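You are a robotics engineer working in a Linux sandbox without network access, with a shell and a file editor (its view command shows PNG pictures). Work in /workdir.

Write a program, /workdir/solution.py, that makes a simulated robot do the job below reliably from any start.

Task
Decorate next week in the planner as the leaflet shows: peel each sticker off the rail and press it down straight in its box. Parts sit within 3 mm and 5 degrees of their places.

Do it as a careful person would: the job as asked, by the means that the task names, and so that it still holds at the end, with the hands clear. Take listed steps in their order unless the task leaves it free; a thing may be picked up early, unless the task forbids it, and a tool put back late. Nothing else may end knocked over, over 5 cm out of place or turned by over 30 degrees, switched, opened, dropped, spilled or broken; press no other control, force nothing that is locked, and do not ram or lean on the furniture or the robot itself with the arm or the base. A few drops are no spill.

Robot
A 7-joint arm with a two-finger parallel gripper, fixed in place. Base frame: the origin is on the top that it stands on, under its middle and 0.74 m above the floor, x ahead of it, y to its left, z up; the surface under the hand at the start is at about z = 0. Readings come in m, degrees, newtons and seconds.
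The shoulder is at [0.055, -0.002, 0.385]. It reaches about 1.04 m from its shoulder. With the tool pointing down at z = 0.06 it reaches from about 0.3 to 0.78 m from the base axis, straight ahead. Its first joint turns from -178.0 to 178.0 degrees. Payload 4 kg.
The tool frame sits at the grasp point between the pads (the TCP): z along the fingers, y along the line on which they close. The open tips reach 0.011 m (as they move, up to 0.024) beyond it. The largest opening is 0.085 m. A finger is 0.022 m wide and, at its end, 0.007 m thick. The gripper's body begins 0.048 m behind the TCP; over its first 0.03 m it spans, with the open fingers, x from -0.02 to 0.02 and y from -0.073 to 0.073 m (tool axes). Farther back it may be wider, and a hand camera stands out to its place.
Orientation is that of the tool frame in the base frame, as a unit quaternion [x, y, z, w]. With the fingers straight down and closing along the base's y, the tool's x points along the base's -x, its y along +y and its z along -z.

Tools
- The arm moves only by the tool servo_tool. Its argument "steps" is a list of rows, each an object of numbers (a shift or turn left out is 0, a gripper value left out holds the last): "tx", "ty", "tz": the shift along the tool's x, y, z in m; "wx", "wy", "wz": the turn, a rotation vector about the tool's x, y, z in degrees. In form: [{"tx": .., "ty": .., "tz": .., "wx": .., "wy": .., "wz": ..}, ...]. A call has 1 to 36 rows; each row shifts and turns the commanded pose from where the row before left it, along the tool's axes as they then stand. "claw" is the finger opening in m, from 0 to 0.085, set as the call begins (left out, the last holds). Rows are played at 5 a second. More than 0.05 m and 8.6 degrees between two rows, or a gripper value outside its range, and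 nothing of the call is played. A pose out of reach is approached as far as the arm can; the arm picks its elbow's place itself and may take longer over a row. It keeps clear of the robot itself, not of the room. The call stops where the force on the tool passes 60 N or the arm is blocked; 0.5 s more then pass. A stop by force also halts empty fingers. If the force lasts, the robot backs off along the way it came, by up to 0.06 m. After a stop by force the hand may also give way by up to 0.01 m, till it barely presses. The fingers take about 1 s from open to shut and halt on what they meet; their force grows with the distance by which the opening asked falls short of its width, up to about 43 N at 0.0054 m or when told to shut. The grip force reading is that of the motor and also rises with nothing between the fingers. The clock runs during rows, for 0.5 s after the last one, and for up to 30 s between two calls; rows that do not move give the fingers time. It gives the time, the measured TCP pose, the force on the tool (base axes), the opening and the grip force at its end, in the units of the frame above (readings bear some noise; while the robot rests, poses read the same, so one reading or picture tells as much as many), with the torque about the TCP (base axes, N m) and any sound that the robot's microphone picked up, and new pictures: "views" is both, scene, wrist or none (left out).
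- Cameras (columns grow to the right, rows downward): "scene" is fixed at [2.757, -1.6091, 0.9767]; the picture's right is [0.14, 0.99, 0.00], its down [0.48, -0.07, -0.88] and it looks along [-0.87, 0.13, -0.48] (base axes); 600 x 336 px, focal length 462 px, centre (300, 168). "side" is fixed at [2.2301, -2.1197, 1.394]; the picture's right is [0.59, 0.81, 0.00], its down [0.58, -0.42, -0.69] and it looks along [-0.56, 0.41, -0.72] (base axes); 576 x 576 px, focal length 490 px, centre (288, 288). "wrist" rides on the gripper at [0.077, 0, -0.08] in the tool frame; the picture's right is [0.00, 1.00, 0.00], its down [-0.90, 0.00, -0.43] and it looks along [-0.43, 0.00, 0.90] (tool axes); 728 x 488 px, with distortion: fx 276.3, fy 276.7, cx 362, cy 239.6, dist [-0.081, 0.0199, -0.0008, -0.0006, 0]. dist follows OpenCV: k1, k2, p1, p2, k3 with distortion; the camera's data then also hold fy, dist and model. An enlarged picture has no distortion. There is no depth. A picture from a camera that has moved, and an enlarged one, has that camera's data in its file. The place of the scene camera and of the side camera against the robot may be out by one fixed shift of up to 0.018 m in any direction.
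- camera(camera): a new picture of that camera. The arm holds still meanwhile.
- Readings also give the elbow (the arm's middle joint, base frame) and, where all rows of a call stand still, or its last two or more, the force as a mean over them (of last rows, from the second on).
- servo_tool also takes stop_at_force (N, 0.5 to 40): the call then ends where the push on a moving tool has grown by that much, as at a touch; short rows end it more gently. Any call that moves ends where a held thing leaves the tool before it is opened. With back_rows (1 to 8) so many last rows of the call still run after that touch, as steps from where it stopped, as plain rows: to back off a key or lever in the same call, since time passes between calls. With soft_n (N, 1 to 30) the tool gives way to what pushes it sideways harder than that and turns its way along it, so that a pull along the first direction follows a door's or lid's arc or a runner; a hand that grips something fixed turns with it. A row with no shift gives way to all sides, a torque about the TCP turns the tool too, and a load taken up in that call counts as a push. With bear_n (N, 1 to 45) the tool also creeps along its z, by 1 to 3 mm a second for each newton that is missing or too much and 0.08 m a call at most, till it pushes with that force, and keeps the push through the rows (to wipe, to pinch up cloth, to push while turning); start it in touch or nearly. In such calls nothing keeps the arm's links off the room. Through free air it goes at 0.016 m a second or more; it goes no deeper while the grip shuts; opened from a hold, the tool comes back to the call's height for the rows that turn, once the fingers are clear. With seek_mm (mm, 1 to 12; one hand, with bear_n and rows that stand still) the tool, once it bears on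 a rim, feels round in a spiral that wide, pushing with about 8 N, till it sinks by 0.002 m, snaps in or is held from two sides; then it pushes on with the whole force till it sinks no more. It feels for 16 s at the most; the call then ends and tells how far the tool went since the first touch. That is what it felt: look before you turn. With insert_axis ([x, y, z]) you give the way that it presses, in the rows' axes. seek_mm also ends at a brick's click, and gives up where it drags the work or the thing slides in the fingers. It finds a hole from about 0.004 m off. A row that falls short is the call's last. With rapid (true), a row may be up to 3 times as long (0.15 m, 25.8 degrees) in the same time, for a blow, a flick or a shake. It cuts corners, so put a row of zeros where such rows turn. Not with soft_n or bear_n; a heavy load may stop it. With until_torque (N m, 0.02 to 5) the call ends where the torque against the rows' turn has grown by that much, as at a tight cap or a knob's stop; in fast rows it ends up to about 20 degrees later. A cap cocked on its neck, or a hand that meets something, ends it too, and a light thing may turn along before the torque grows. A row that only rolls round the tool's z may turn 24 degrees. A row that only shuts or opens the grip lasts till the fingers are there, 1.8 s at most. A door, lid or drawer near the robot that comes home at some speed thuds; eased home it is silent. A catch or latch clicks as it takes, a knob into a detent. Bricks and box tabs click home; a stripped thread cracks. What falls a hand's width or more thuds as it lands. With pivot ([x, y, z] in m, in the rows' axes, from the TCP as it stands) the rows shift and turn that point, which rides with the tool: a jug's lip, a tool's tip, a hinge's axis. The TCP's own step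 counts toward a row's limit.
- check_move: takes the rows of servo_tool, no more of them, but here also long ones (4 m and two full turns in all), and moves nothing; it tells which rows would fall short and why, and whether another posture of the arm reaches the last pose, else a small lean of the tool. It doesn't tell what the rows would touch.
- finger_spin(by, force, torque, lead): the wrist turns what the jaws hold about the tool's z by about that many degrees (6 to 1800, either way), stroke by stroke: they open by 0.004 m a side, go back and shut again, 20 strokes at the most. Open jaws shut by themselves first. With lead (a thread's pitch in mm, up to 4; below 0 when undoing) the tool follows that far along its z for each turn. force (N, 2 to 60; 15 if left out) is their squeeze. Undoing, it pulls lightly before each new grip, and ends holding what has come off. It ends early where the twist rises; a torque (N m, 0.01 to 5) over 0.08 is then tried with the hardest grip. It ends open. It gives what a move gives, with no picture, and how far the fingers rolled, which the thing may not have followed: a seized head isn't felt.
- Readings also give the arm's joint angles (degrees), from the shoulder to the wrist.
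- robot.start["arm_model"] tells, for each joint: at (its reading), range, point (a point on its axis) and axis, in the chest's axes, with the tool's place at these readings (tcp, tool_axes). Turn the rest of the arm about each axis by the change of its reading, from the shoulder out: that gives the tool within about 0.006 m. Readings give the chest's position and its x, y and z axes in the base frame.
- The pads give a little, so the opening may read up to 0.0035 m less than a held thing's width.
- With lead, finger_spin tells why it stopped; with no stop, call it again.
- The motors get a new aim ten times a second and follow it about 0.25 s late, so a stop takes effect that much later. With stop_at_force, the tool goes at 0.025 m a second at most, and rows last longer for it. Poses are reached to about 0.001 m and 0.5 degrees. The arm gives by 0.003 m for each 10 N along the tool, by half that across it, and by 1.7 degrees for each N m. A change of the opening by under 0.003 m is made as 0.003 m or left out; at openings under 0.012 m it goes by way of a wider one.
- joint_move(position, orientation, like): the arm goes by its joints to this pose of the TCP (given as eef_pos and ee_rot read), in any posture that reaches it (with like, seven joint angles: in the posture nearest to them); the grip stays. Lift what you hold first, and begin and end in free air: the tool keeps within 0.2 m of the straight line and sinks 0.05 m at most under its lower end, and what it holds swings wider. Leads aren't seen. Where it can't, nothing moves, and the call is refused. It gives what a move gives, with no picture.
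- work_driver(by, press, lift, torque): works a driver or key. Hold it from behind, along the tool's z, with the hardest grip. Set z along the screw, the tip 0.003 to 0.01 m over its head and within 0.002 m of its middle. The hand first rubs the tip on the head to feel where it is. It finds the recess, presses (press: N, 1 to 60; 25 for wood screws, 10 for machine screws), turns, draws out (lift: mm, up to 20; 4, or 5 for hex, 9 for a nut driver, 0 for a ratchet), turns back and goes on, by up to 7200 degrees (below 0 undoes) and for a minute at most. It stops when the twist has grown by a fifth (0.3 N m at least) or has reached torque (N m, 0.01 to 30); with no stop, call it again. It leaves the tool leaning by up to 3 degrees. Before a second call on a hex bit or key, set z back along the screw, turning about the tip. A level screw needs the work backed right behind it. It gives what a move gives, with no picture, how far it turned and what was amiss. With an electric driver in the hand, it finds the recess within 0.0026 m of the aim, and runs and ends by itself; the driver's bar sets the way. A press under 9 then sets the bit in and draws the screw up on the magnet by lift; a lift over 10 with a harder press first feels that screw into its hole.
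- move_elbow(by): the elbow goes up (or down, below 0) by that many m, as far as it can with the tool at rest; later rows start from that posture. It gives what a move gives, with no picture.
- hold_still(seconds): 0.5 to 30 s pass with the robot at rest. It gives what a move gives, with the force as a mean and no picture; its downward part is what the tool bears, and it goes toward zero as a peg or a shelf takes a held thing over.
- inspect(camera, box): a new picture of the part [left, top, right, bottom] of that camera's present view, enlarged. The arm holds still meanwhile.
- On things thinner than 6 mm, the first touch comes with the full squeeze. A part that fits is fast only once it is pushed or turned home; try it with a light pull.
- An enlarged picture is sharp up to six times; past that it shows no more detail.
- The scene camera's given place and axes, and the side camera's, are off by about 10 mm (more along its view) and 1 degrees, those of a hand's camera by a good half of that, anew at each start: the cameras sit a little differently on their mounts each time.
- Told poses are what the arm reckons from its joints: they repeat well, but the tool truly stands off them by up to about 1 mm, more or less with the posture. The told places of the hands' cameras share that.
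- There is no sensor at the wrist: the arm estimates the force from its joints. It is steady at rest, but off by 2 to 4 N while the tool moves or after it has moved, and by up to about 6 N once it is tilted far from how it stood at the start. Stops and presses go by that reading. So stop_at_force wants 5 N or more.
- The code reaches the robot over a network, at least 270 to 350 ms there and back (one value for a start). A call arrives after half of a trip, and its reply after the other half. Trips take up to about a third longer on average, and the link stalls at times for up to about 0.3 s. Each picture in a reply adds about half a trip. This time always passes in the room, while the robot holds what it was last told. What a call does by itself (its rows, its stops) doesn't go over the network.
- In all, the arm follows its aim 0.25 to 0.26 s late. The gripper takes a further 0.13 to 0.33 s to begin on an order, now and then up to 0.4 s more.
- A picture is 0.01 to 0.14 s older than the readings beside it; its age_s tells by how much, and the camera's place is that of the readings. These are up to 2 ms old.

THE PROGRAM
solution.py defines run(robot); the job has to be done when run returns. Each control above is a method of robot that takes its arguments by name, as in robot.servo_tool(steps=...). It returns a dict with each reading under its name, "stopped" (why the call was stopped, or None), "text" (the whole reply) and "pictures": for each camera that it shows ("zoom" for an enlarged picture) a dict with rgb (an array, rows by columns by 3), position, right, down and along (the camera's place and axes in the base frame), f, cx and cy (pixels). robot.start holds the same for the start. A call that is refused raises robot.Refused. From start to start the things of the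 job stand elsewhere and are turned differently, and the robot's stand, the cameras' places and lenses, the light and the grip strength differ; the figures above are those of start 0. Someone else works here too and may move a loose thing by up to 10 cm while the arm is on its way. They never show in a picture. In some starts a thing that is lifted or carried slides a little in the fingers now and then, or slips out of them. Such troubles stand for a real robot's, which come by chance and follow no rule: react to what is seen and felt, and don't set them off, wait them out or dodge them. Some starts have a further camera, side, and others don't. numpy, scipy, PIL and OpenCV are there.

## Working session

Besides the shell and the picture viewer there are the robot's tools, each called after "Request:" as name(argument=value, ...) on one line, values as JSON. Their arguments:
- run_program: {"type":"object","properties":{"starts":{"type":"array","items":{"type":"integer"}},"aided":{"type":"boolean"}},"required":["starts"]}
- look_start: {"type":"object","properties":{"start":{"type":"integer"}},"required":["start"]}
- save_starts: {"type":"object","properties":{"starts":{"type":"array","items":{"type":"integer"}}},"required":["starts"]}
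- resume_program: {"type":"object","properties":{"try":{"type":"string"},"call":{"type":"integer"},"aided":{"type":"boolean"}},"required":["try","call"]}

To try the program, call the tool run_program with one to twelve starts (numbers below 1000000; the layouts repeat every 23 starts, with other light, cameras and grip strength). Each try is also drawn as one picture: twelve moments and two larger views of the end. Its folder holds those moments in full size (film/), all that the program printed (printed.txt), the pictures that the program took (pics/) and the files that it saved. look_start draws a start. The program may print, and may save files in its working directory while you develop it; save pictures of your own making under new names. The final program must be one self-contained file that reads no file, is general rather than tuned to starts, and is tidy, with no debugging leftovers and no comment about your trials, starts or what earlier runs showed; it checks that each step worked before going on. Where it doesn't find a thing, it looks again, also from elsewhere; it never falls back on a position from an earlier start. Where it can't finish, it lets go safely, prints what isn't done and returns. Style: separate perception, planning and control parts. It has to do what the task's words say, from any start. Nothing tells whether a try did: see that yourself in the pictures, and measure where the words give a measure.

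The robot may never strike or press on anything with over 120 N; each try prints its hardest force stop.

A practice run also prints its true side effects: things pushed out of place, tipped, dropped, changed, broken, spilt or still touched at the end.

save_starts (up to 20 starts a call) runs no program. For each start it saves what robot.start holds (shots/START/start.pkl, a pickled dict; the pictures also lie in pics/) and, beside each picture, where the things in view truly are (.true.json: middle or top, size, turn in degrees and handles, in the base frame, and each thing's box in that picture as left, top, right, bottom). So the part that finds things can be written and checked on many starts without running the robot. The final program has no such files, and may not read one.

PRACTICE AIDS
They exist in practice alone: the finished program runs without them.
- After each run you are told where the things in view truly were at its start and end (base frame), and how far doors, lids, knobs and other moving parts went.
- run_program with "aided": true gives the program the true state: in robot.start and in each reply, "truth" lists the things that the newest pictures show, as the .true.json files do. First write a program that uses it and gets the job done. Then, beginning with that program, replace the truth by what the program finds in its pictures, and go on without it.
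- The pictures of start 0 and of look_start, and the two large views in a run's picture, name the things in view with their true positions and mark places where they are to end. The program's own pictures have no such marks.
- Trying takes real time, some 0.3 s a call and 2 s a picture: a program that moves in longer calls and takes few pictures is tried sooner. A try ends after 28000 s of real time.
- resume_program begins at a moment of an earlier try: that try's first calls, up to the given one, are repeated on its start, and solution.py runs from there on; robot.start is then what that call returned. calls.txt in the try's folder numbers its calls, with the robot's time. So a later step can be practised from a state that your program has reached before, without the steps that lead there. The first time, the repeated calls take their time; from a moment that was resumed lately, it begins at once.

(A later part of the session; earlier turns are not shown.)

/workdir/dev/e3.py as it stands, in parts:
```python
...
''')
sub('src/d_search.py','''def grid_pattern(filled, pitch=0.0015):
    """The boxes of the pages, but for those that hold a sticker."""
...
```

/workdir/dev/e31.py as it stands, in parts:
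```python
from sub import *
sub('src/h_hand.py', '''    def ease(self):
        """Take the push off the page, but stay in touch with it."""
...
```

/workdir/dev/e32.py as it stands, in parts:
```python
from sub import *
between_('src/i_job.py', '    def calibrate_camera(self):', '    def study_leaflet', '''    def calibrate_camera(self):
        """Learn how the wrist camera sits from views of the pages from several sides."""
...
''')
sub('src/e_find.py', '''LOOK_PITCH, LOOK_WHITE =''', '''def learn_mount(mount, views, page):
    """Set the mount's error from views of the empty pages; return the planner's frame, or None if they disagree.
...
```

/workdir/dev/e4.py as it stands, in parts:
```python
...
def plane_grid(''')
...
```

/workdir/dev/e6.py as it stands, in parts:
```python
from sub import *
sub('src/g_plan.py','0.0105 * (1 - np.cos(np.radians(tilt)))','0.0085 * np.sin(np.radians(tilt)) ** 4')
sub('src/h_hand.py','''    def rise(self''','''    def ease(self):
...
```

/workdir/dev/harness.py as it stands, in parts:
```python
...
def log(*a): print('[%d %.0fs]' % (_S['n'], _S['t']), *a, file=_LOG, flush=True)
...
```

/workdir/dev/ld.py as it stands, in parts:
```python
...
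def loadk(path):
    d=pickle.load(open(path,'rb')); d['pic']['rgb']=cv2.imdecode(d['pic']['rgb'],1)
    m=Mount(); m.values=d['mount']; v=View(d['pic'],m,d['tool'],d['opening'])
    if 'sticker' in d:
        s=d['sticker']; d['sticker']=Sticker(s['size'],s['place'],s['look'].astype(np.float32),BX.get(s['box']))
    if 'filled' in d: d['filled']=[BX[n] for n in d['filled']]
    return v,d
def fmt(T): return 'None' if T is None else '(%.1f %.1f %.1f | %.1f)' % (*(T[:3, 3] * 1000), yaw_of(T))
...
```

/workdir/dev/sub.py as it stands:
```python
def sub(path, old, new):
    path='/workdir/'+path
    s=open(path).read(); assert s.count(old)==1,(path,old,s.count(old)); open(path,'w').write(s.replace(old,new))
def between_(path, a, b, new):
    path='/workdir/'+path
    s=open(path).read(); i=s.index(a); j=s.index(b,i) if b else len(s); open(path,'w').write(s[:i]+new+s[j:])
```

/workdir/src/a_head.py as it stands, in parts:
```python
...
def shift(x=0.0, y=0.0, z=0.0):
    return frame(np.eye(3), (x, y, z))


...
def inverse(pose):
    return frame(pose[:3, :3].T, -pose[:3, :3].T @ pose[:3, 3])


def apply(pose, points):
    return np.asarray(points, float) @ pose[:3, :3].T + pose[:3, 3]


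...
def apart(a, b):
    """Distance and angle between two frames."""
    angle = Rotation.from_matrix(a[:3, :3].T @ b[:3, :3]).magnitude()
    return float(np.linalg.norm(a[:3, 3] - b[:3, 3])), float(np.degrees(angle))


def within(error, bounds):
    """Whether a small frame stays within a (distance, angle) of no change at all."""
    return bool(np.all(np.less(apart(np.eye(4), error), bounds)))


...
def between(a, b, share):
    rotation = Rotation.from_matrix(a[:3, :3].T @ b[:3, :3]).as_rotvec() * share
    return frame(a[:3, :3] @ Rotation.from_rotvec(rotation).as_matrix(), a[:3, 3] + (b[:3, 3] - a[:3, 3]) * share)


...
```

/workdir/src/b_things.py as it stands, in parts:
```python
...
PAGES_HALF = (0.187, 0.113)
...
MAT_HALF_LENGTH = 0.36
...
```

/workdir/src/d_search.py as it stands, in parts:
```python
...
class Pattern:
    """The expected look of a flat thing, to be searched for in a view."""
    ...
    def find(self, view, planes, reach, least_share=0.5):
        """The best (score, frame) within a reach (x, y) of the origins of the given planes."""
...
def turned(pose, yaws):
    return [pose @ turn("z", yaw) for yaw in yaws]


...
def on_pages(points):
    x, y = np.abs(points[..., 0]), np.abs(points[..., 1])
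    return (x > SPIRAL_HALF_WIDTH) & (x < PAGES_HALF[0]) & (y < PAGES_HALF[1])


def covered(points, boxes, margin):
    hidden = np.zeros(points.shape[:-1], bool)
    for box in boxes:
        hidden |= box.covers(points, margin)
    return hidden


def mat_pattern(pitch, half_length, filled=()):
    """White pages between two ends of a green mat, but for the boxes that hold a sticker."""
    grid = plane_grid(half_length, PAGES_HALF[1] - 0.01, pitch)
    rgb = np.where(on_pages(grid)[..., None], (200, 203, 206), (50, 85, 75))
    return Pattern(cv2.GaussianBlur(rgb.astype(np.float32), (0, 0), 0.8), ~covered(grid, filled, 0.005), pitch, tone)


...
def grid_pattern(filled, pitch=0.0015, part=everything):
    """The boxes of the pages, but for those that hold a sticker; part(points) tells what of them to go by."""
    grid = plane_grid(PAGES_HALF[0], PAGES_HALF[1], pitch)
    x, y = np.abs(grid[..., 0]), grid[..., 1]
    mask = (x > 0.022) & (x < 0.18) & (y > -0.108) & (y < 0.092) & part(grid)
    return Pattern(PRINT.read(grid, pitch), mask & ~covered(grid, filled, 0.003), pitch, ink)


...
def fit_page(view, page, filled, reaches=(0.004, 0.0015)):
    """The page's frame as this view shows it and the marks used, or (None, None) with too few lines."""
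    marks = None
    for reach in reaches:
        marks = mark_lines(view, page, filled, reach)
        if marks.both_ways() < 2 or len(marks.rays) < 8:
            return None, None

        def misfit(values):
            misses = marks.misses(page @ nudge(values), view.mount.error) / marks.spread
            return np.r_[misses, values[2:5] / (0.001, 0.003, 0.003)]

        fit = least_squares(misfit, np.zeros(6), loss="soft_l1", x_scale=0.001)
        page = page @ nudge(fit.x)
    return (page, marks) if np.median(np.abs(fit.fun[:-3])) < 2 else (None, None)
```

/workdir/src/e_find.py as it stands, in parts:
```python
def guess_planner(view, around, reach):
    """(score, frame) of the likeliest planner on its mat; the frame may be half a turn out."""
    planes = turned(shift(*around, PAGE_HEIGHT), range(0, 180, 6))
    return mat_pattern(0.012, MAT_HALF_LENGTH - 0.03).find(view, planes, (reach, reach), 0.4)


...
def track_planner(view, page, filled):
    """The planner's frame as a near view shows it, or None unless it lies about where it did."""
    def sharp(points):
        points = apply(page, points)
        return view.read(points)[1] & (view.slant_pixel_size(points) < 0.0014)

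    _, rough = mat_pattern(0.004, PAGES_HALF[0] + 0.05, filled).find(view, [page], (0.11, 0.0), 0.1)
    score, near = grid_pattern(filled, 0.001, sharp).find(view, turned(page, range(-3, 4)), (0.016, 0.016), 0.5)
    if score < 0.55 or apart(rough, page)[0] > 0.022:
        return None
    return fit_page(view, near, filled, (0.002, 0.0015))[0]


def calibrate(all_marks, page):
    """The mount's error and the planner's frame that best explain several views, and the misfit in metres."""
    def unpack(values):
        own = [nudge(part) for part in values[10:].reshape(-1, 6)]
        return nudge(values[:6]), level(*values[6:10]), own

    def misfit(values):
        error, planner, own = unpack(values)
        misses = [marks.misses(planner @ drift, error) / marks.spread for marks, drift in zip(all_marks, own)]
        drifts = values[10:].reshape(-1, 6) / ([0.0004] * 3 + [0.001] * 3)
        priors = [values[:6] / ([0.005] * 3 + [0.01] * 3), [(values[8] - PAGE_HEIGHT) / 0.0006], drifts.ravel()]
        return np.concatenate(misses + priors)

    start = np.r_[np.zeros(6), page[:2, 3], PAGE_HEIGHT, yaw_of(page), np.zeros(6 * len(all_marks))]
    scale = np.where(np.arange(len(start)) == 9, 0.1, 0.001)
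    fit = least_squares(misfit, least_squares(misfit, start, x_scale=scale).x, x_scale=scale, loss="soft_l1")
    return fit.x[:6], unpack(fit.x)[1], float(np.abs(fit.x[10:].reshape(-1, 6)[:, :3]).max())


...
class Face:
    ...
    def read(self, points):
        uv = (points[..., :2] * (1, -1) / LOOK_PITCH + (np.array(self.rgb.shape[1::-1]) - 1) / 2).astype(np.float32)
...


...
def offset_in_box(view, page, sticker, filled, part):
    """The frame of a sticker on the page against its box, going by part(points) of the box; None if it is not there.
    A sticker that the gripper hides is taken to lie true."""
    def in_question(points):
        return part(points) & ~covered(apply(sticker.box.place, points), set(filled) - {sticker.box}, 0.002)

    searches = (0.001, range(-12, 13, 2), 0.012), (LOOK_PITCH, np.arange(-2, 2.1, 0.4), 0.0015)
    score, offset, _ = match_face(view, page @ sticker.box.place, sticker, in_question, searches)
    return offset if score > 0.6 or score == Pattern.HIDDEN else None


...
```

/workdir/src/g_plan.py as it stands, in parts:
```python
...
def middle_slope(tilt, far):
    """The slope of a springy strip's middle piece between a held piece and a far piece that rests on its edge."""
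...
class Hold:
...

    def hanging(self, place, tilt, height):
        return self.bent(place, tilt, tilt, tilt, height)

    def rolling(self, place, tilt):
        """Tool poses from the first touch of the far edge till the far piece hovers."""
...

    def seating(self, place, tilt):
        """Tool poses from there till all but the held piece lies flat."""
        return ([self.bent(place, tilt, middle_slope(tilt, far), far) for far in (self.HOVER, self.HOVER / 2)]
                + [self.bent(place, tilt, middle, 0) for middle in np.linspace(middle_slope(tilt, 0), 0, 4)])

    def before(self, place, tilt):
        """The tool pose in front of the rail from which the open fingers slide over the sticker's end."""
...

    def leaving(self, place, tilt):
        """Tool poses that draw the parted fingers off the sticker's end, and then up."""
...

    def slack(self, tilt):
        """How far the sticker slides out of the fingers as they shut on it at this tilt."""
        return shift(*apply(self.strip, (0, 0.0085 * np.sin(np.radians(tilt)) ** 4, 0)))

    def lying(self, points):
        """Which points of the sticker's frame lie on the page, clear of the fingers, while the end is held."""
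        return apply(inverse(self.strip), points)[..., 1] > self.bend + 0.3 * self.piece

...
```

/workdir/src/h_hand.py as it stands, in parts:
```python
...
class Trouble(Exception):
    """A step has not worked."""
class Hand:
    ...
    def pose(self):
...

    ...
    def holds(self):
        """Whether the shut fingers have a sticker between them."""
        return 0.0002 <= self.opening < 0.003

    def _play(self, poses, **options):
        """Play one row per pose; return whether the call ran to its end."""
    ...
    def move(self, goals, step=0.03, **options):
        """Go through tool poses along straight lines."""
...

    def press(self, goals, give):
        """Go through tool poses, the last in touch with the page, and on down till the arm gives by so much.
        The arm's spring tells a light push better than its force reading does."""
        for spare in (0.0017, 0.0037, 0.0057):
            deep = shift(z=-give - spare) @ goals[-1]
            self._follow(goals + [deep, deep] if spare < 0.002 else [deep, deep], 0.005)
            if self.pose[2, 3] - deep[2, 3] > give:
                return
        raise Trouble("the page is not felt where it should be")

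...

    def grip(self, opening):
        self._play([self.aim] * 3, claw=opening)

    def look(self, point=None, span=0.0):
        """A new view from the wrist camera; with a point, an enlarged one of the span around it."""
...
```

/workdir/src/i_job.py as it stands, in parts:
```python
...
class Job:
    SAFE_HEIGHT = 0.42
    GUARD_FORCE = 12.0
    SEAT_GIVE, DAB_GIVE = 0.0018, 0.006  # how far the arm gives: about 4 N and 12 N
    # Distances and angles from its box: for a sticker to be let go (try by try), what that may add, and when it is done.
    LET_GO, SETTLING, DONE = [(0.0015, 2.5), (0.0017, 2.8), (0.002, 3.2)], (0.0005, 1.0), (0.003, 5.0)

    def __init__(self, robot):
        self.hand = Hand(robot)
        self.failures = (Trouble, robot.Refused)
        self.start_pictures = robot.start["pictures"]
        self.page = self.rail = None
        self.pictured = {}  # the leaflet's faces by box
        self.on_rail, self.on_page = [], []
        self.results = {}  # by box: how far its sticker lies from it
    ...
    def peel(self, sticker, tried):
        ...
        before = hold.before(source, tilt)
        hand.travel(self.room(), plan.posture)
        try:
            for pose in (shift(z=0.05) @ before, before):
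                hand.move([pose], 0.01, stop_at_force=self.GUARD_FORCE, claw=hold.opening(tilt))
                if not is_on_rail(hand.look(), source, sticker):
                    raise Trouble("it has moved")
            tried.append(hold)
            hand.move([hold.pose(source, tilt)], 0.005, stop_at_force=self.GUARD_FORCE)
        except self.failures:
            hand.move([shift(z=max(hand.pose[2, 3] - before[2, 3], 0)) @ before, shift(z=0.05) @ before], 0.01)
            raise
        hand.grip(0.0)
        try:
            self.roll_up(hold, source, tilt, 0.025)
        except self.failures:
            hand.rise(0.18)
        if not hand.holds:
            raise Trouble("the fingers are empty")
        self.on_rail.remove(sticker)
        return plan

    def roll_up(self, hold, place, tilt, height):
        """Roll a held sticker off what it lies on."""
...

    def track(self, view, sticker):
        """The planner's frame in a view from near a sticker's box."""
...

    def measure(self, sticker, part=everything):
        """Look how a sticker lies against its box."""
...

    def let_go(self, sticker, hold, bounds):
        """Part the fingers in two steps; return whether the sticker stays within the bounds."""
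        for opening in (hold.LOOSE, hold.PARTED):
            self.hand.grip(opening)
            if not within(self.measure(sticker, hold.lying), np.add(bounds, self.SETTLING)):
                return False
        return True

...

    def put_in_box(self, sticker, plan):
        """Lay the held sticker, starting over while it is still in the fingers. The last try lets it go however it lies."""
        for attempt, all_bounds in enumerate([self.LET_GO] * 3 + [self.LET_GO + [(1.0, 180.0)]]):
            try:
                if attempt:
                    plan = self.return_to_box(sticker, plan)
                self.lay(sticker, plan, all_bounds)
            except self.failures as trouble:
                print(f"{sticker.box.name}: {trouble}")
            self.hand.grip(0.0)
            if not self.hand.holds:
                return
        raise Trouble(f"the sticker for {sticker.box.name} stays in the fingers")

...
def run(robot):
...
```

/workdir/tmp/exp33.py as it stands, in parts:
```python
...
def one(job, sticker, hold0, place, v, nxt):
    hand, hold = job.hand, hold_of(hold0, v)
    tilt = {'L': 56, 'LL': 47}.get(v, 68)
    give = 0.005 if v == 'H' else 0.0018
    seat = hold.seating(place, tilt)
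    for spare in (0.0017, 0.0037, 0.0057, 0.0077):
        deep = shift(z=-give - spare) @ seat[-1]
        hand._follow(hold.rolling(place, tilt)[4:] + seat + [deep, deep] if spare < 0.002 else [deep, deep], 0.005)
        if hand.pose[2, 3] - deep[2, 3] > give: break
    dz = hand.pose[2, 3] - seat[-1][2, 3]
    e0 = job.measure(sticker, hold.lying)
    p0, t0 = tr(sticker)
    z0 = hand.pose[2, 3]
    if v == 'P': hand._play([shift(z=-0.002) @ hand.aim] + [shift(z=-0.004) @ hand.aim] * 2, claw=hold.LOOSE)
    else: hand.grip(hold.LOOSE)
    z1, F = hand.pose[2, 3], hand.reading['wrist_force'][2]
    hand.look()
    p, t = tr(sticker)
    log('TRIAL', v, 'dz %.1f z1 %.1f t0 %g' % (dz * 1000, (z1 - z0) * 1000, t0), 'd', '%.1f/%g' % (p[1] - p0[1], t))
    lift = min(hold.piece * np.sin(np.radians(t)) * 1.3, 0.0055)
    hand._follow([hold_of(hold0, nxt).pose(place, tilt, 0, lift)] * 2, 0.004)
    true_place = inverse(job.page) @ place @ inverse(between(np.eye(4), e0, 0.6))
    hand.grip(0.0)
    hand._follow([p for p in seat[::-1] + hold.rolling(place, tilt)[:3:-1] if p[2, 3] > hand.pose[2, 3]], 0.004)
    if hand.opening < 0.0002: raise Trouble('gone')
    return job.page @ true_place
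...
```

```bash
cd /workdir/dev; cat > e20.py <<'E'
from sub import *
# perception
sub('src/d_search.py','''def mat_pattern(pitch, half_length, filled=()):
    """White pages between two ends of a green mat, but for the boxes that hold a sticker."""
    grid = plane_grid(half_length, PAGES_HALF[1] - 0.01, pitch)
    rgb = np.where(on_pages(grid)[..., None], (200, 203, 206), (50, 85, 75))
    return Pattern(cv2.GaussianBlur(rgb.astype(np.float32), (0, 0), 0.8), ~covered(grid, filled, 0.005), pitch, tone)
''','''def mat_pattern(pitch, half_size, filled=()):
    """White pages on a green mat, but for the boxes that hold a sticker and the mat's front edge."""
    grid = plane_grid(*half_size, pitch)
    rgb = np.where(on_pages(grid)[..., None], (200, 203, 206), (50, 85, 75))
    mask = ~covered(grid, filled, 0.005) & (grid[..., 1] > -PAGES_HALF[1] - 0.009)
    return Pattern(cv2.GaussianBlur(rgb.astype(np.float32), (0, 0), 0.8), mask, pitch, tone)
''')
sub('src/e_find.py','mat_pattern(0.012, MAT_HALF_LENGTH - 0.03)','mat_pattern(0.012, (MAT_HALF_LENGTH - 0.03, PAGES_HALF[1] - 0.01))')
between_('src/e_find.py','    _, rough = mat_pattern(0.004','\n\ndef calibrate','''    _, rough = mat_pattern(0.004, np.add(PAGES_HALF, (0.05, 0.024)), filled).find(view, [page], (0.11, 0.11), 0.1)
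    score, near = grid_pattern(filled, 0.001, sharp).find(view, turned(page, range(-3, 4)), (0.016, 0.016), 0.5)
    if score < 0.45 or apart(rough, page)[0] > 0.025:
        return None
    fitted, _ = fit_page(view, near, filled, (0.002, 0.0015))
    return near if fitted is None and score > 0.7 else fitted
''')
sub('src/d_search.py','len(marks.rays) < 8','len(marks.rays) < 6')
sub('src/e_find.py','score > 0.6 or score == Pattern.HIDDEN','score > 0.5 or score == Pattern.HIDDEN')
# planning
sub('src/g_plan.py','''        """Which points of the sticker's frame lie on the page, clear of the fingers, while the end is held."""
        return apply(inverse(self.strip), points)[..., 1] > self.bend + 0.3 * self.piece''','''        """Which points of the sticker's frame lie flat on the page while its end is between the fingers."""
        return apply(inverse(self.strip), points)[..., 1] > self.bend + 0.9 * self.piece''')
sub('src/g_plan.py','''        """Tool poses from there till all but the held piece lies flat."""''','''        """Tool poses from there till the far piece lies flat and the first bend is just over the page."""''')
sub('src/g_plan.py','np.linspace(middle_slope(tilt, 0), 0, 4)])','np.linspace(middle_slope(tilt, 0), self.slope_to(0.002), 3)])')
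sub('src/g_plan.py','''    def hanging(self''','''    def slope_to(self, height):
        return np.degrees(np.arcsin(height / self.piece))

    def hanging(self''')
sub('src/g_plan.py','''0.0085 * np.sin(np.radians(tilt)) ** 4, 0)))''','''0.0085 * np.sin(np.radians(tilt)) ** 4 + 0.2 * (self.piece - 0.018), 0)))''')
# control
sub('src/h_hand.py','''        """Whether the shut fingers have a sticker between them."""
        return 0.0002 <= self.opening < 0.003''','''        """Whether the shut fingers have something between them."""
        return self.opening >= 0.0002''')
sub('src/h_hand.py','(0.0017, 0.0037, 0.0057)','(0.0017, 0.0037, 0.0057, 0.0077)')
sub('src/h_hand.py','''    def grip(self, opening):
        self._play([self.aim] * 3, claw=opening)
''','''    def grip(self, opening, sink=0.0):
        """Open or shut the fingers, while the tool's aim sinks by so much."""
        self._play([shift(z=-sink * share) @ self.aim for share in (0.5, 1, 1)], claw=opening)
''')
between_('src/i_job.py','    def let_go(','    def put_in_box','''    def let_go(self, sticker, hold, place, tilt, bounds):
        """Seat the sticker and part the fingers in two steps, for as long as it stays within the bounds; return
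        how it lies. Pushing on as they open keeps the sticker from springing up."""
        self.hand.press([hold.pose(place, tilt)], self.SEAT_GIVE)
        for opening, sink in ((hold.LOOSE, self.SEAT_FOLLOW), (hold.PARTED, 0.0)):
            self.hand.grip(opening, sink)
            error = self.measure(sticker, hold.lying)
            if not within(error, bounds):
                break
        return error

    def take_back(self, hold, place, tilt):
        """Shut the fingers on a sticker's end again, if they have parted."""
        if self.hand.opening > hold.LOOSE / 2:
            self.hand.move([hold.pose(place, tilt, up=0.0015)], 0.004)
            self.hand.grip(0.0)

    def lay(self, sticker, plan, all_bounds):
        """Roll the held sticker into its box, and again till it lies within the bounds of that try; then draw
        the fingers off it. If it never lies well, they keep it."""
        hand, hold, tilt = self.hand, plan.hold, plan.lay_tilt
        hand.move([hold.hanging(self.page @ sticker.box.place, tilt, 0.08)], 0.045)
        self.track(hand.look(), sticker)
        place = self.page @ sticker.box.place @ inverse(hold.slack(plan.pick_tilt))
        hand.move([hold.hanging(place, tilt, 0.006)] + hold.rolling(place, tilt)[:1])
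        try:
            hand.move(hold.rolling(place, tilt) + hold.seating(place, tilt), 0.006)
            for bounds in all_bounds:
                error, settled = self.measure(sticker, hold.lying), np.add(bounds, self.SETTLING)
                if within(error, bounds) and within(error := self.let_go(sticker, hold, place, tilt, settled), settled):
                    break
                better = inverse(self.page) @ place @ inverse(between(np.eye(4), error, self.CORRECTION))
                self.take_back(hold, place, tilt)
                hand.move(hold.seating(place, tilt)[::-1] + hold.rolling(place, tilt)[:3:-1], 0.003)
                self.track(hand.look(), sticker)
                place = self.page @ better
                hand.move(hold.rolling(place, tilt)[4:] + hold.seating(place, tilt), 0.004)
            else:
                raise Trouble("it does not stay in its box")
        except self.failures:
            self.take_back(hold, place, tilt)
            self.roll_up(hold, place, tilt, 0.08)
            raise
        away, above = hold.leaving(place, tilt)
        hand.move([hold.pose(place, tilt), away], 0.003)
        hand.move([above])

''')
sub('src/i_job.py','''    SEAT_GIVE, DAB_GIVE = 0.0018, 0.006  # how far the arm gives: about 4 N and 12 N
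''','''    SEAT_GIVE, DAB_GIVE = 0.0018, 0.006  # how far the arm gives: about 4 N and 12 N
    SEAT_FOLLOW = 0.004  # how much deeper it aims as the fingers open
    CORRECTION = 0.7  # the share of a seen error that the next try makes up for
''')
E
python3 e20.py; sed -n '/def lay/,/def put_in_box/p' ../src/i_job.py | head -5
cat > t61.py <<'E'
exec(open('ld.py').read())
for fn in sorted(glob.glob('../runs/*/*notrack.pkl')):
    v,d=loadk(fn); P=d['page']; r=track_planner(v,P,d['filled'])
    print(fn,fmt(None if r is None else inverse(P@d['filled'][-1].place)@r@d['filled'][-1].place))
E
python3 t61.py
```

```text
    def lay(self, sticker, plan, all_bounds):
        """Roll the held sticker into its box, and again till it lies within the bounds of that try; then draw
        the fingers off it. If it never lies well, they keep it."""
        hand, hold, tilt = self.hand, plan.hold, plan.lay_tilt
        hand.move([hold.hanging(self.page @ sticker.box.place, tilt, 0.08)], 0.045)
../runs/028_start7/082_notrack.pkl (-0.1 0.4 0.1 | 0.0)
../runs/028_start7/102_notrack.pkl (-0.3 0.2 0.0 | -0.0)
../runs/028_start7/122_notrack.pkl (-0.3 0.1 0.1 | 0.0)
../runs/030_start4/567_notrack.pkl (-0.3 -0.4 0.6 | 0.1)
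../runs/030_start4/591_notrack.pkl (-0.4 -0.2 0.8 | 0.1)
../runs/030_start4/615_notrack.pkl (-0.0 0.1 0.4 | 0.1)
../runs/030_start6/125_notrack.pkl None
../runs/030_start6/162_notrack.pkl (0.4 0.3 0.1 | 0.0)
../runs/030_start6/179_notrack.pkl None
../runs/030_start6/196_notrack.pkl (0.3 -0.3 0.2 | -0.0)
../runs/030_start6/214_notrack.pkl None
```

```bash
cd /workdir/dev; cat > t62.py <<'E'
import glob,re,collections,numpy as np
A=collections.defaultdict(list);B=collections.defaultdict(list)
for d in sorted(glob.glob('/workdir/runs/033*')):
    prev=None;pg=None
    for l in open(d+'/log.txt'):
        if '=====' in l: prev=None
        m=re.search(r'seat.*pg \((\S+) (\S+) ',l)
        if m: pg=float(m[2])
        m=re.search(r'TRIAL (\S+) dz (\S+)',l)
        if m:
            if prev: A[prev[0],prev[1]<-3].append(pg); B[m[1]].append(pg)
            prev=(m[1],float(m[2]))
for n,D in (('prev',A),('this',B)):
    for k,v in sorted(D.items()): v=np.array(v); print(n,k,len(v),'mean %.2f'%v.mean(),'share<-1.5: %.2f'%np.mean(v<-1.5),'min',v.min())
E
python3 t62.py; cd ..; for r in 029 030; do for d in runs/${r}_*; do echo $d $(grep -E "planner \(" $d/log.txt | sed -n '12p' | cut -d'(' -f2 | cut -d')' -f1) '->' $(grep -o "pg ([^)]*)" $d/log.txt | awk '{gsub(/\(/,"");x+=$2;y+=$3} END{print x,y}'); done; done
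```

```text
prev ('A', False) 38 mean -1.59 share<-1.5: 0.39 min -5.7
prev ('A', True) 24 mean -0.73 share<-1.5: 0.12 min -5.6
prev ('H', False) 18 mean -2.08 share<-1.5: 0.44 min -5.3
prev ('H', True) 37 mean -1.48 share<-1.5: 0.30 min -5.3
prev ('L', False) 55 mean -0.53 share<-1.5: 0.04 min -3.3
prev ('LL', False) 53 mean -0.56 share<-1.5: 0.08 min -5.5
prev ('P', False) 34 mean -0.90 share<-1.5: 0.18 min -7.2
prev ('P', True) 21 mean -1.27 share<-1.5: 0.24 min -5.8
this A 55 mean -1.13 share<-1.5: 0.22 min -5.3
this H 56 mean -1.16 share<-1.5: 0.21 min -7.2
this L 56 mean -0.96 share<-1.5: 0.21 min -5.6
this LL 56 mean -1.11 share<-1.5: 0.20 min -5.5
this P 57 mean -0.77 share<-1.5: 0.12 min -5.4
runs/029_start0 -> -0.6 -1.1
runs/029_start1 -> 1.3 -1.5
runs/029_start12 -> -0.5 -2.7
runs/029_start16 -> 2.2 -1.6
runs/029_start19 -> -2.6 -2.1
runs/029_start2 -> -1.5 -3.1
runs/029_start5 -> 1.1 -2.9
runs/029_start7 -> -1.1 -4.5
runs/030_start11 471.2 -408.5 20.7 | -1.7 -> -2.2 -2.1
runs/030_start18 -> -1.3 -5.2
runs/030_start22 -> 1.1 -1
runs/030_start3 -> 2 -2.8
runs/030_start39 -> 0.8 -2.9
runs/030_start4 690.7 115.0 21.3 | 45.6 -> -3.8 -1.8
runs/030_start42 -> -3.2 -5.8
runs/030_start6 419.2 -401.6 21.1 | 0.0 -> 0.3 -1.3
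```

```bash
cd /workdir/dev; cat > e21.py <<'E'
from sub import *
sub('src/i_job.py','(hold.PARTED, 0.0)):','(hold.PARTED, -self.SEAT_FOLLOW)):')
sub('src/i_job.py','''            hand.move([hold.pose(source, tilt)], 0.005, stop_at_force=self.GUARD_FORCE)
        except self.failures:
            hand.move([shift(z=max(hand.pose[2, 3] - before[2, 3], 0)) @ before, shift(z=0.05) @ before], 0.01)
            raise
        hand.grip(0.0)
''','''            hand.move([hold.pose(source, tilt)], 0.005, stop_at_force=self.GUARD_FORCE)
            hand.grip(0.0)
            if hand.opening > 0.003:
                raise Trouble("the fingers do not shut on it")
        except self.failures:
            hand.grip(hold.opening(tilt))
            hand.move([shift(z=max(hand.pose[2, 3] - before[2, 3], 0)) @ before, shift(z=0.05) @ before], 0.01)
            raise
''')
E
python3 e21.py; cat fake.py | head -80; cat ../src/build.sh; cat ../tmp/x.py
```

```text
"""kinematic dry run of the whole job: python3 fake.py layouts..."""
exec(open('ld.py').read()); exec(open('truths.py').read()); exec(open('t23.py').read().split("if __name__")[0].split("\n",1)[1])
class Fake:
    class Refused(Exception): pass
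    def __init__(s,st):
        s.start=st; s.m=ArmModel(st); s.q=np.array(st['joint angles'],float); s.cmd=s.m.tool; s.gap=0.085; s.held=False; s.t=0; s.job=None; s.mingap=1; s.maxstrain=0
    def rep(s,stopped=None):
        T=s.m.forward(s.q)[0]
        return {'eef_pos':T[:3,3].tolist(),'ee_rot':Rotation.from_matrix(T[:3,:3]).as_quat().tolist(),'joint angles':s.q.tolist(),'finger_gap':max(s.gap,0.0005*s.held),'stopped':stopped}
    def servo_tool(s,steps,claw=None,**k):
        assert 1<=len(steps)<=36
        if claw is not None: s.gap=claw
        for r in steps:
            v=np.array([r.get(k,0) for k in ('tx','ty','tz','wx','wy','wz')]); assert np.linalg.norm(v[:3])<=0.05 and np.linalg.norm(v[3:])<=8.6
            s.cmd=s.cmd@nudge(np.r_[v[:3],np.radians(v[3:])]); q=s.m.solve(s.cmd,s.q); s.t+=0.2
            if q is not None: s.q=q; s.maxstrain=max(s.maxstrain,s.m.strain(q))
        s.t+=0.9
        return s.rep()
    def joint_move(s,position,orientation,like):
        s.t+=1+np.abs(np.array(like)-s.q).max()/40; s.q=np.array(like); s.cmd=s.m.forward(s.q)[0]; return s.rep()
def dry(n,P=None):
    st,P0,tr=layout(n)
    if P is None: P=P0
    if P is None: return 'no truth'
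    R=P@RAIL_FROM_PLANNER; rb=Fake(st); job=Job(rb); out=[]; G=globals()
    S=lambda: [Sticker(BX[b].size,shift(SX[c],0.004 if BX[b].size==TALL else 0.0025),None,BX[b]) for b,c in sorted(NB.items(),key=lambda i:SX[i[1]]) if BX[b] not in job.filled]
    Hand.look=lambda s,*a: 'view'
    Hand.ease=lambda s:0; Hand.press=lambda s,g,give: s._follow(g,0.005)
    G.update(spot_planner=lambda *a:P, find_rail=lambda *a:R, find_planner=lambda *a:(P,'m'), calibrate=lambda m,p:(np.zeros(6),P,0), find_leaflet=lambda *a:R,
      read_leaflet=lambda *a:{BX[b]:1 for b in NB}, find_stickers=lambda *a:S(), assign_boxes=lambda *a:[], find_on_rail=lambda v,r,s:(r@s.place,None), is_on_rail=lambda *a:True,
      track_planner=lambda *a:P, offset_in_box=lambda *a:np.eye(4), guess_planner=lambda *a:(1,P))
    def peel(sticker,tried):
        rb.held=True; out.append(NB[sticker.box.name][:3])
        try: p=Job.peel(job,sticker,tried)
        except Trouble as e: rb.held=False; out[-1]+='!'+str(e)[-14:]; raise
        out[-1]+=' %s%d%s%s'%({0:'',90:'L',-90:'R'}[round(yaw_of(p.hold.strip))],p.hold.skew,'' if p.pick_tilt==35 else 'p%d'%p.pick_tilt,'' if p.lay_tilt in(68,64) else 'l%d'%p.lay_tilt); return p
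    def lay(s,p,b): Job.lay(job,s,p,b); rb.held=False
    job.peel,job.lay=peel,lay
    t0=time.time()
    try: job.decorate()
    except Trouble as e: out.append('STOP '+str(e))
    return '%d/10 t%.0f cpu%.0f st%.1f '%(len(job.results),rb.t,time.time()-t0,rb.maxstrain)+', '.join(out)
if __name__=='__main__':
    _print=print; print=lambda *a:None
    for n in sys.argv[1:]: _print(n,dry(int(n)),flush=True)
#!/bin/bash
# build.sh [dev] [extra.py]
cd /workdir; cat src/[a-y]_*.py > solution.py
if [ "$1" = dev ]; then cat dev/harness.py >> solution.py; [ -n "$2" ] && cat $2 >> solution.py; fi
python3 -m py_compile solution.py && wc -l solution.py
CAP = 5400
```

```bash
cd /workdir/dev; sed -i 's/Hand.ease=lambda s:0; //; s/calibrate=lambda m,p:(np.zeros(6),P,0)/learn_mount=lambda *a:P/' fake.py; (timeout 500 python3 fake.py 4 & timeout 500 python3 fake.py 7 & timeout 500 python3 fake.py 2 & wait); cd ..; echo "CAP = 7200" > tmp/x.py; src/build.sh dev tmp/x.py
```

```text
4 10/10 t577 cpu6 st0.9 blu 45, yel 0, gre 15, bla 18, tea 15, red 45, pin 50, bro 60p45, pur R-8l56, ora R-8
7 10/10 t561 cpu6 st0.1 blu -60, yel -50, gre -30, bla -15, tea -30, red -8, pin 0, bro -15, pur L8, ora L14l50
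2 10/10 t576 cpu7 st1.0 blu -18p55, yel -25, gre 0, bla 0, tea -8, red 0, pin 15, bro 18, pur L8l86, ora R-44l72
1691 solution.py
```

Request:
run_program(starts=[119,167,260,393,933,2317,23009,46020], aided=true)

```text
start 119: the program ran to its end; ended at 987 s after 487 calls; force stops 0; side effects: none; picture: runs/034_start119/film.png
truly, at the start (base frame, m): blue dotted sticker middle [0.348, 0.011, 0.079], turned 45.0 degrees; yellow sunflower sticker middle [0.391, 0.054, 0.079], turned 45.0 degrees; purple garland sticker middle [0.449, 0.111, 0.079], turned 45.0 degrees; green gingham sticker middle [0.506, 0.169, 0.079], turned 45.0 degrees; black night-flower sticker middle [0.549, 0.212, 0.079], turned 45.0 degrees; teal checklist sticker middle [0.592, 0.256, 0.079], turned 45.0 degrees; red pinstripe sticker middle [0.635, 0.299, 0.079], turned 45.0 degrees; orange striped sticker middle [0.694, 0.355, 0.079], turned 45.0 degrees; pink paw-print sticker middle [0.75, 0.414, 0.079], turned 45.0 degrees; brown leopard sticker middle [0.793, 0.457, 0.079], turned 45.0 degrees; layout leaflet middle [0.392, 0.42, 0.133], turned 31.0 degrees
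truly, at the end (base frame, m): blue dotted sticker middle [0.807, 0.176, 0.02], turned 46.0 degrees; yellow sunflower sticker middle [0.595, 0.036, 0.02], turned 46.0 degrees; purple garland sticker middle [0.854, 0.157, 0.02], turned 46.0 degrees; green gingham sticker middle [0.691, 0.056, 0.02], turned 46.0 degrees; black night-flower sticker middle [0.712, 0.155, 0.02], turned 46.0 degrees; teal checklist sticker middle [0.529, 0.044, 0.02], turned 46.0 degrees; red pinstripe sticker middle [0.797, 0.243, 0.02], turned 46.0 degrees; orange striped sticker middle [0.694, 0.355, 0.079], turned 45.0 degrees; pink paw-print sticker middle [0.703, 0.222, 0.02], turned 46.0 degrees; brown leopard sticker middle [0.586, 0.101, 0.02], turned 46.0 degrees; open weekly planner middle [0.69, 0.117, 0.024], turned 46.0 degrees; sticker board middle [0.658, 0.149, 0.04], turned 45.0 degrees
TUE row 1: it does not stay in its box
Stopped: time cap
Not done: MON-TUE strip

start 167: the program ran to its end; ended at 826 s after 409 calls; force stops 0; side effects: none; picture: runs/034_start167/film.png
truly, at the start (base frame, m): blue dotted sticker middle [0.104, -0.238, 0.079], turned 0.0 degrees; yellow sunflower sticker middle [0.165, -0.238, 0.079], turned 0.0 degrees; purple garland sticker middle [0.246, -0.24, 0.079], turned 0.0 degrees; green gingham sticker middle [0.327, -0.238, 0.079], turned 0.0 degrees; black night-flower sticker middle [0.388, -0.238, 0.079], turned 0.0 degrees; teal checklist sticker middle [0.449, -0.238, 0.079], turned 0.0 degrees; red pinstripe sticker middle [0.51, -0.238, 0.079], turned 0.0 degrees; orange striped sticker middle [0.592, -0.24, 0.079], turned 0.0 degrees; pink paw-print sticker middle [0.673, -0.238, 0.079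], turned 0.0 degrees; brown leopard sticker middle [0.734, -0.238, 0.079], turned 0.0 degrees; sticker board middle [0.42, -0.36, 0.04], turned 0.0 degrees; layout leaflet middle [0.462, 0.019, 0.133], turned 12.0 degrees; open weekly planner middle [0.42, -0.402, 0.024], turned 0.0 degrees
truly, at the end (base frame, m): blue dotted sticker middle [0.546, -0.447, 0.02], turned 0.0 degrees; yellow sunflower sticker middle [0.297, -0.393, 0.02], turned 0.0 degrees; purple garland sticker middle [0.565, -0.493, 0.02], turned 0.0 degrees; green gingham sticker middle [0.378, -0.447, 0.02], turned 0.0 degrees; black night-flower sticker middle [0.464, -0.392, 0.02], turned 0.0 degrees; teal checklist sticker middle [0.256, -0.338, 0.02], turned 0.0 degrees; red pinstripe sticker middle [0.586, -0.392, 0.02], turned 0.0 degrees; orange striped sticker middle [0.317, -0.492, 0.02], turned 0.0 degrees; pink paw-print sticker middle [0.504, -0.339, 0.02], turned 1.0 degrees; brown leopard sticker middle [0.337, -0.338, 0.02], turned 1.0 degrees; open weekly planner middle [0.421, -0.403, 0.024], turned 0.0 degrees; sticker board middle [0.42, -0.361, 0.04], turned 0.0 degrees
Done: all 10 stickers are in their boxes.

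start 260: the program ran to its end; ended at 893 s after 424 calls; force stops 0; side effects: none; picture: runs/034_start260/film.png
truly, at the start (base frame, m): blue dotted sticker middle [0.846, 0.238, 0.079], turned -180.0 degrees; yellow sunflower sticker middle [0.785, 0.238, 0.079], turned -180.0 degrees; purple garland sticker middle [0.704, 0.239, 0.079], turned -180.0 degrees; green gingham sticker middle [0.623, 0.238, 0.079], turned -180.0 degrees; black night-flower sticker middle [0.562, 0.238, 0.079], turned -180.0 degrees; teal checklist sticker middle [0.501, 0.238, 0.079], turned -180.0 degrees; red pinstripe sticker middle [0.44, 0.238, 0.079], turned -180.0 degrees; orange striped sticker middle [0.358, 0.239, 0.079], turned -180.0 degrees; pink paw-print sticker middle [0.277, 0.238, 0.079], turned -180.0 degrees; brown leopard sticker middle [0.216, 0.238, 0.079], turned -180.0 degrees; layout leaflet middle [0.648, -0.019, 0.133], turned -160.0 degrees
truly, at the end (base frame, m): blue dotted sticker middle [0.408, 0.447, 0.02], turned 179.0 degrees; yellow sunflower sticker middle [0.655, 0.392, 0.02], turned 179.0 degrees; purple garland sticker middle [0.387, 0.493, 0.02], turned -180.0 degrees; green gingham sticker middle [0.574, 0.446, 0.02], turned 179.0 degrees; black night-flower sticker middle [0.488, 0.394, 0.02], turned 180.0 degrees; teal checklist sticker middle [0.696, 0.339, 0.02], turned 180.0 degrees; red pinstripe sticker middle [0.366, 0.391, 0.02], turned -180.0 degrees; orange striped sticker middle [0.634, 0.492, 0.02], turned 179.0 degrees; pink paw-print sticker middle [0.447, 0.339, 0.02], turned 180.0 degrees; brown leopard sticker middle [0.615, 0.34, 0.02], turned -180.0 degrees; open weekly planner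 middle [0.531, 0.403, 0.024], turned 180.0 degrees; sticker board middle [0.53, 0.36, 0.04], turned 180.0 degrees
Done: all 10 stickers are in their boxes.

start 393: the program ran to its end; ended at 4 s after 2 calls; force stops 0; side effects: none; picture: runs/034_start393/film.png
truly, at the start (base frame, m): blue dotted sticker middle [-0.006, 0.294, 0.079], turned 45.0 degrees; yellow sunflower sticker middle [0.038, 0.337, 0.079], turned 45.0 degrees; purple garland sticker middle [0.096, 0.394, 0.079], turned 45.0 degrees; green gingham sticker middle [0.152, 0.452, 0.079], turned 45.0 degrees; black night-flower sticker middle [0.196, 0.495, 0.079], turned 45.0 degrees; teal checklist sticker middle [0.239, 0.538, 0.079], turned 45.0 degrees; red pinstripe sticker middle [0.282, 0.582, 0.079], turned 45.0 degrees; orange striped sticker middle [0.34, 0.638, 0.079], turned 45.0 degrees; pink paw-print sticker middle [0.397, 0.696, 0.079], turned 45.0 degrees; brown leopard sticker middle [0.44, 0.74, 0.079], turned 45.0 degrees; layout leaflet middle [0.068, 0.656, 0.133], turned 44.0 degrees; sticker board middle [0.304, 0.431, 0.04], turned 45.0 degrees; open weekly planner middle [0.334, 0.402, 0.024], turned 45.0 degrees
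truly, at the end (base frame, m): blue dotted sticker middle [-0.006, 0.294, 0.079], turned 45.0 degrees; yellow sunflower sticker middle [0.038, 0.337, 0.079], turned 45.0 degrees; purple garland sticker middle [0.096, 0.394, 0.079], turned 45.0 degrees; green gingham sticker middle [0.152, 0.452, 0.079], turned 45.0 degrees; black night-flower sticker middle [0.196, 0.495, 0.079], turned 45.0 degrees; teal checklist sticker middle [0.239, 0.538, 0.079], turned 45.0 degrees; red pinstripe sticker middle [0.282, 0.582, 0.079], turned 45.0 degrees; orange striped sticker middle [0.34, 0.638, 0.079], turned 45.0 degrees; pink paw-print sticker middle [0.397, 0.696, 0.079], turned 45.0 degrees; brown leopard sticker middle [0.44, 0.74, 0.079], turned 45.0 degrees; layout leaflet middle [0.068, 0.656, 0.133], turned 44.0 degrees; sticker board middle [0.304, 0.431, 0.04], turned 45.0 degrees; open weekly planner middle [0.334, 0.402, 0.024], turned 45.0 degrees
Stopped: something is in the arm's way
Not done: no sticker is placed.

start 933: the program ran to its end; ended at 954 s after 434 calls; force stops 0; side effects: none; picture: runs/034_start933/film.png
truly, at the start (base frame, m): blue dotted sticker middle [0.254, -0.188, 0.079], turned 0.0 degrees; yellow sunflower sticker middle [0.315, -0.188, 0.079], turned 0.0 degrees; purple garland sticker middle [0.396, -0.19, 0.079], turned 0.0 degrees; green gingham sticker middle [0.477, -0.188, 0.079], turned 0.0 degrees; black night-flower sticker middle [0.538, -0.188, 0.079], turned 0.0 degrees; teal checklist sticker middle [0.599, -0.188, 0.079], turned 0.0 degrees; red pinstripe sticker middle [0.66, -0.188, 0.079], turned 0.0 degrees; orange striped sticker middle [0.742, -0.19, 0.079], turned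 0.0 degrees; pink paw-print sticker middle [0.823, -0.188, 0.079], turned 0.0 degrees; brown leopard sticker middle [0.884, -0.189, 0.079], turned 0.0 degrees; layout leaflet middle [0.489, 0.054, 0.133], turned 4.0 degrees
truly, at the end (base frame, m): blue dotted sticker middle [0.696, -0.398, 0.02], turned 0.0 degrees; yellow sunflower sticker middle [0.446, -0.344, 0.02], turned 0.0 degrees; purple garland sticker middle [0.716, -0.443, 0.02], turned 0.0 degrees; green gingham sticker middle [0.53, -0.397, 0.02], turned 0.0 degrees; black night-flower sticker middle [0.614, -0.342, 0.02], turned 1.0 degrees; teal checklist sticker middle [0.407, -0.29, 0.02], turned 0.0 degrees; red pinstripe sticker middle [0.737, -0.343, 0.02], turned 1.0 degrees; orange striped sticker middle [0.468, -0.443, 0.02], turned 1.0 degrees; pink paw-print sticker middle [0.656, -0.289, 0.02], turned 0.0 degrees; brown leopard sticker middle [0.488, -0.29, 0.02], turned 0.0 degrees; open weekly planner middle [0.571, -0.354, 0.024], turned 0.0 degrees; sticker board middle [0.57, -0.311, 0.04], turned 0.0 degrees
Stopped: time cap
Done: all 10 stickers are in their boxes.

start 2317: the program ran to its end; ended at 966 s after 476 calls; force stops 0; side effects: none; picture: runs/034_start2317/film.png
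truly, at the start (base frame, m): blue dotted sticker middle [0.348, 0.011, 0.079], turned 45.0 degrees; yellow sunflower sticker middle [0.391, 0.054, 0.079], turned 45.0 degrees; purple garland sticker middle [0.449, 0.111, 0.079], turned 45.0 degrees; green gingham sticker middle [0.506, 0.169, 0.079], turned 45.0 degrees; black night-flower sticker middle [0.549, 0.212, 0.079], turned 45.0 degrees; teal checklist sticker middle [0.592, 0.256, 0.079], turned 45.0 degrees; red pinstripe sticker middle [0.635, 0.299, 0.079], turned 45.0 degrees; orange striped sticker middle [0.694, 0.355, 0.079], turned 45.0 degrees; pink paw-print sticker middle [0.75, 0.414, 0.079], turned 45.0 degrees; brown leopard sticker middle [0.793, 0.457, 0.079], turned 45.0 degrees; layout leaflet middle [0.408, 0.415, 0.133], turned 35.0 degrees
truly, at the end (base frame, m): blue dotted sticker middle [0.806, 0.177, 0.02], turned 45.0 degrees; yellow sunflower sticker middle [0.593, 0.039, 0.02], turned 45.0 degrees; purple garland sticker middle [0.854, 0.157, 0.02], turned 45.0 degrees; green gingham sticker middle [0.688, 0.059, 0.02], turned 45.0 degrees; black night-flower sticker middle [0.711, 0.157, 0.02], turned 45.0 degrees; teal checklist sticker middle [0.526, 0.049, 0.021], turned 45.0 degrees; red pinstripe sticker middle [0.798, 0.244, 0.02], turned 45.0 degrees; orange striped sticker middle [0.679, -0.019, 0.02], turned 45.0 degrees; pink paw-print sticker middle [0.703, 0.224, 0.02], turned 45.0 degrees; brown leopard sticker middle [0.584, 0.107, 0.02], turned 45.0 degrees; open weekly planner middle [0.688, 0.119, 0.024], turned 45.0 degrees; sticker board middle [0.658, 0.149, 0.04], turned 45.0 degrees
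TUE row 1: it is not where it was on the rail
Done: all 10 stickers are in their boxes.

start 23009: the program ran to its end; ended at 920 s after 442 calls; force stops 0; side effects: none; picture: runs/034_start23009/film.png
truly, at the start (base frame, m): blue dotted sticker middle [0.846, 0.238, 0.079], turned -180.0 degrees; yellow sunflower sticker middle [0.785, 0.238, 0.079], turned -180.0 degrees; purple garland sticker middle [0.704, 0.239, 0.079], turned -180.0 degrees; green gingham sticker middle [0.623, 0.238, 0.079], turned -180.0 degrees; black night-flower sticker middle [0.562, 0.238, 0.079], turned -180.0 degrees; teal checklist sticker middle [0.501, 0.238, 0.079], turned -180.0 degrees; red pinstripe sticker middle [0.44, 0.238, 0.079], turned -180.0 degrees; orange striped sticker middle [0.358, 0.239, 0.079], turned -180.0 degrees; pink paw-print sticker middle [0.277, 0.238, 0.079], turned -180.0 degrees; brown leopard sticker middle [0.216, 0.238, 0.079], turned -180.0 degrees; layout leaflet middle [0.647, 0.052, 0.133], turned 176.0 degrees
truly, at the end (base frame, m): blue dotted sticker middle [0.406, 0.447, 0.02], turned -180.0 degrees; yellow sunflower sticker middle [0.654, 0.391, 0.02], turned -180.0 degrees; purple garland sticker middle [0.385, 0.492, 0.02], turned 180.0 degrees; green gingham sticker middle [0.573, 0.448, 0.02], turned 180.0 degrees; black night-flower sticker middle [0.487, 0.393, 0.02], turned -180.0 degrees; teal checklist sticker middle [0.694, 0.339, 0.02], turned 180.0 degrees; red pinstripe sticker middle [0.364, 0.39, 0.02], turned -180.0 degrees; orange striped sticker middle [0.632, 0.494, 0.02], turned 180.0 degrees; pink paw-print sticker middle [0.446, 0.339, 0.02], turned -180.0 degrees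; brown leopard sticker middle [0.613, 0.34, 0.02], turned 180.0 degrees; open weekly planner middle [0.529, 0.403, 0.024], turned -180.0 degrees; sticker board middle [0.531, 0.36, 0.04], turned 180.0 degrees; layout leaflet middle [0.647, 0.052, 0.133], turned 176.0 degrees
SUN row 2: it does not stay in its box
Done: all 10 stickers are in their boxes.

start 46020: the program ran to its end; ended at 907 s after 418 calls; force stops 0; side effects: none; picture: runs/034_start46020/film.png
truly, at the start (base frame, m): blue dotted sticker middle [0.204, -0.188, 0.079], turned 0.0 degrees; yellow sunflower sticker middle [0.265, -0.188, 0.079], turned 0.0 degrees; purple garland sticker middle [0.346, -0.19, 0.079], turned 0.0 degrees; green gingham sticker middle [0.427, -0.188, 0.079], turned 0.0 degrees; black night-flower sticker middle [0.488, -0.188, 0.079], turned 0.0 degrees; teal checklist sticker middle [0.549, -0.188, 0.079], turned 0.0 degrees; red pinstripe sticker middle [0.61, -0.188, 0.079], turned 0.0 degrees; orange striped sticker middle [0.692, -0.19, 0.079], turned 0.0 degrees; pink paw-print sticker middle [0.773, -0.188, 0.079], turned 0.0 degrees; brown leopard sticker middle [0.834, -0.188, 0.079], turned 0.0 degrees; open weekly planner middle [0.52, -0.352, 0.024], turned 0.0 degrees; sticker board middle [0.52, -0.31, 0.04], turned 0.0 degrees
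truly, at the end (base frame, m): blue dotted sticker middle [0.644, -0.398, 0.02], turned 0.0 degrees; yellow sunflower sticker middle [0.397, -0.344, 0.02], turned 0.0 degrees; purple garland sticker middle [0.666, -0.443, 0.02], turned 0.0 degrees; green gingham sticker middle [0.478, -0.397, 0.02], turned 0.0 degrees; black night-flower sticker middle [0.563, -0.343, 0.02], turned 1.0 degrees; teal checklist sticker middle [0.356, -0.289, 0.02], turned 0.0 degrees; red pinstripe sticker middle [0.685, -0.343, 0.02], turned 0.0 degrees; orange striped sticker middle [0.417, -0.443, 0.02], turned 0.0 degrees; pink paw-print sticker middle [0.605, -0.289, 0.02], turned -1.0 degrees; brown leopard sticker middle [0.437, -0.29, 0.02], turned 0.0 degrees; open weekly planner middle [0.521, -0.354, 0.024], turned 0.0 degrees; sticker board middle [0.52, -0.311, 0.04], turned 0.0 degrees
Done: all 10 stickers are in their boxes.
```

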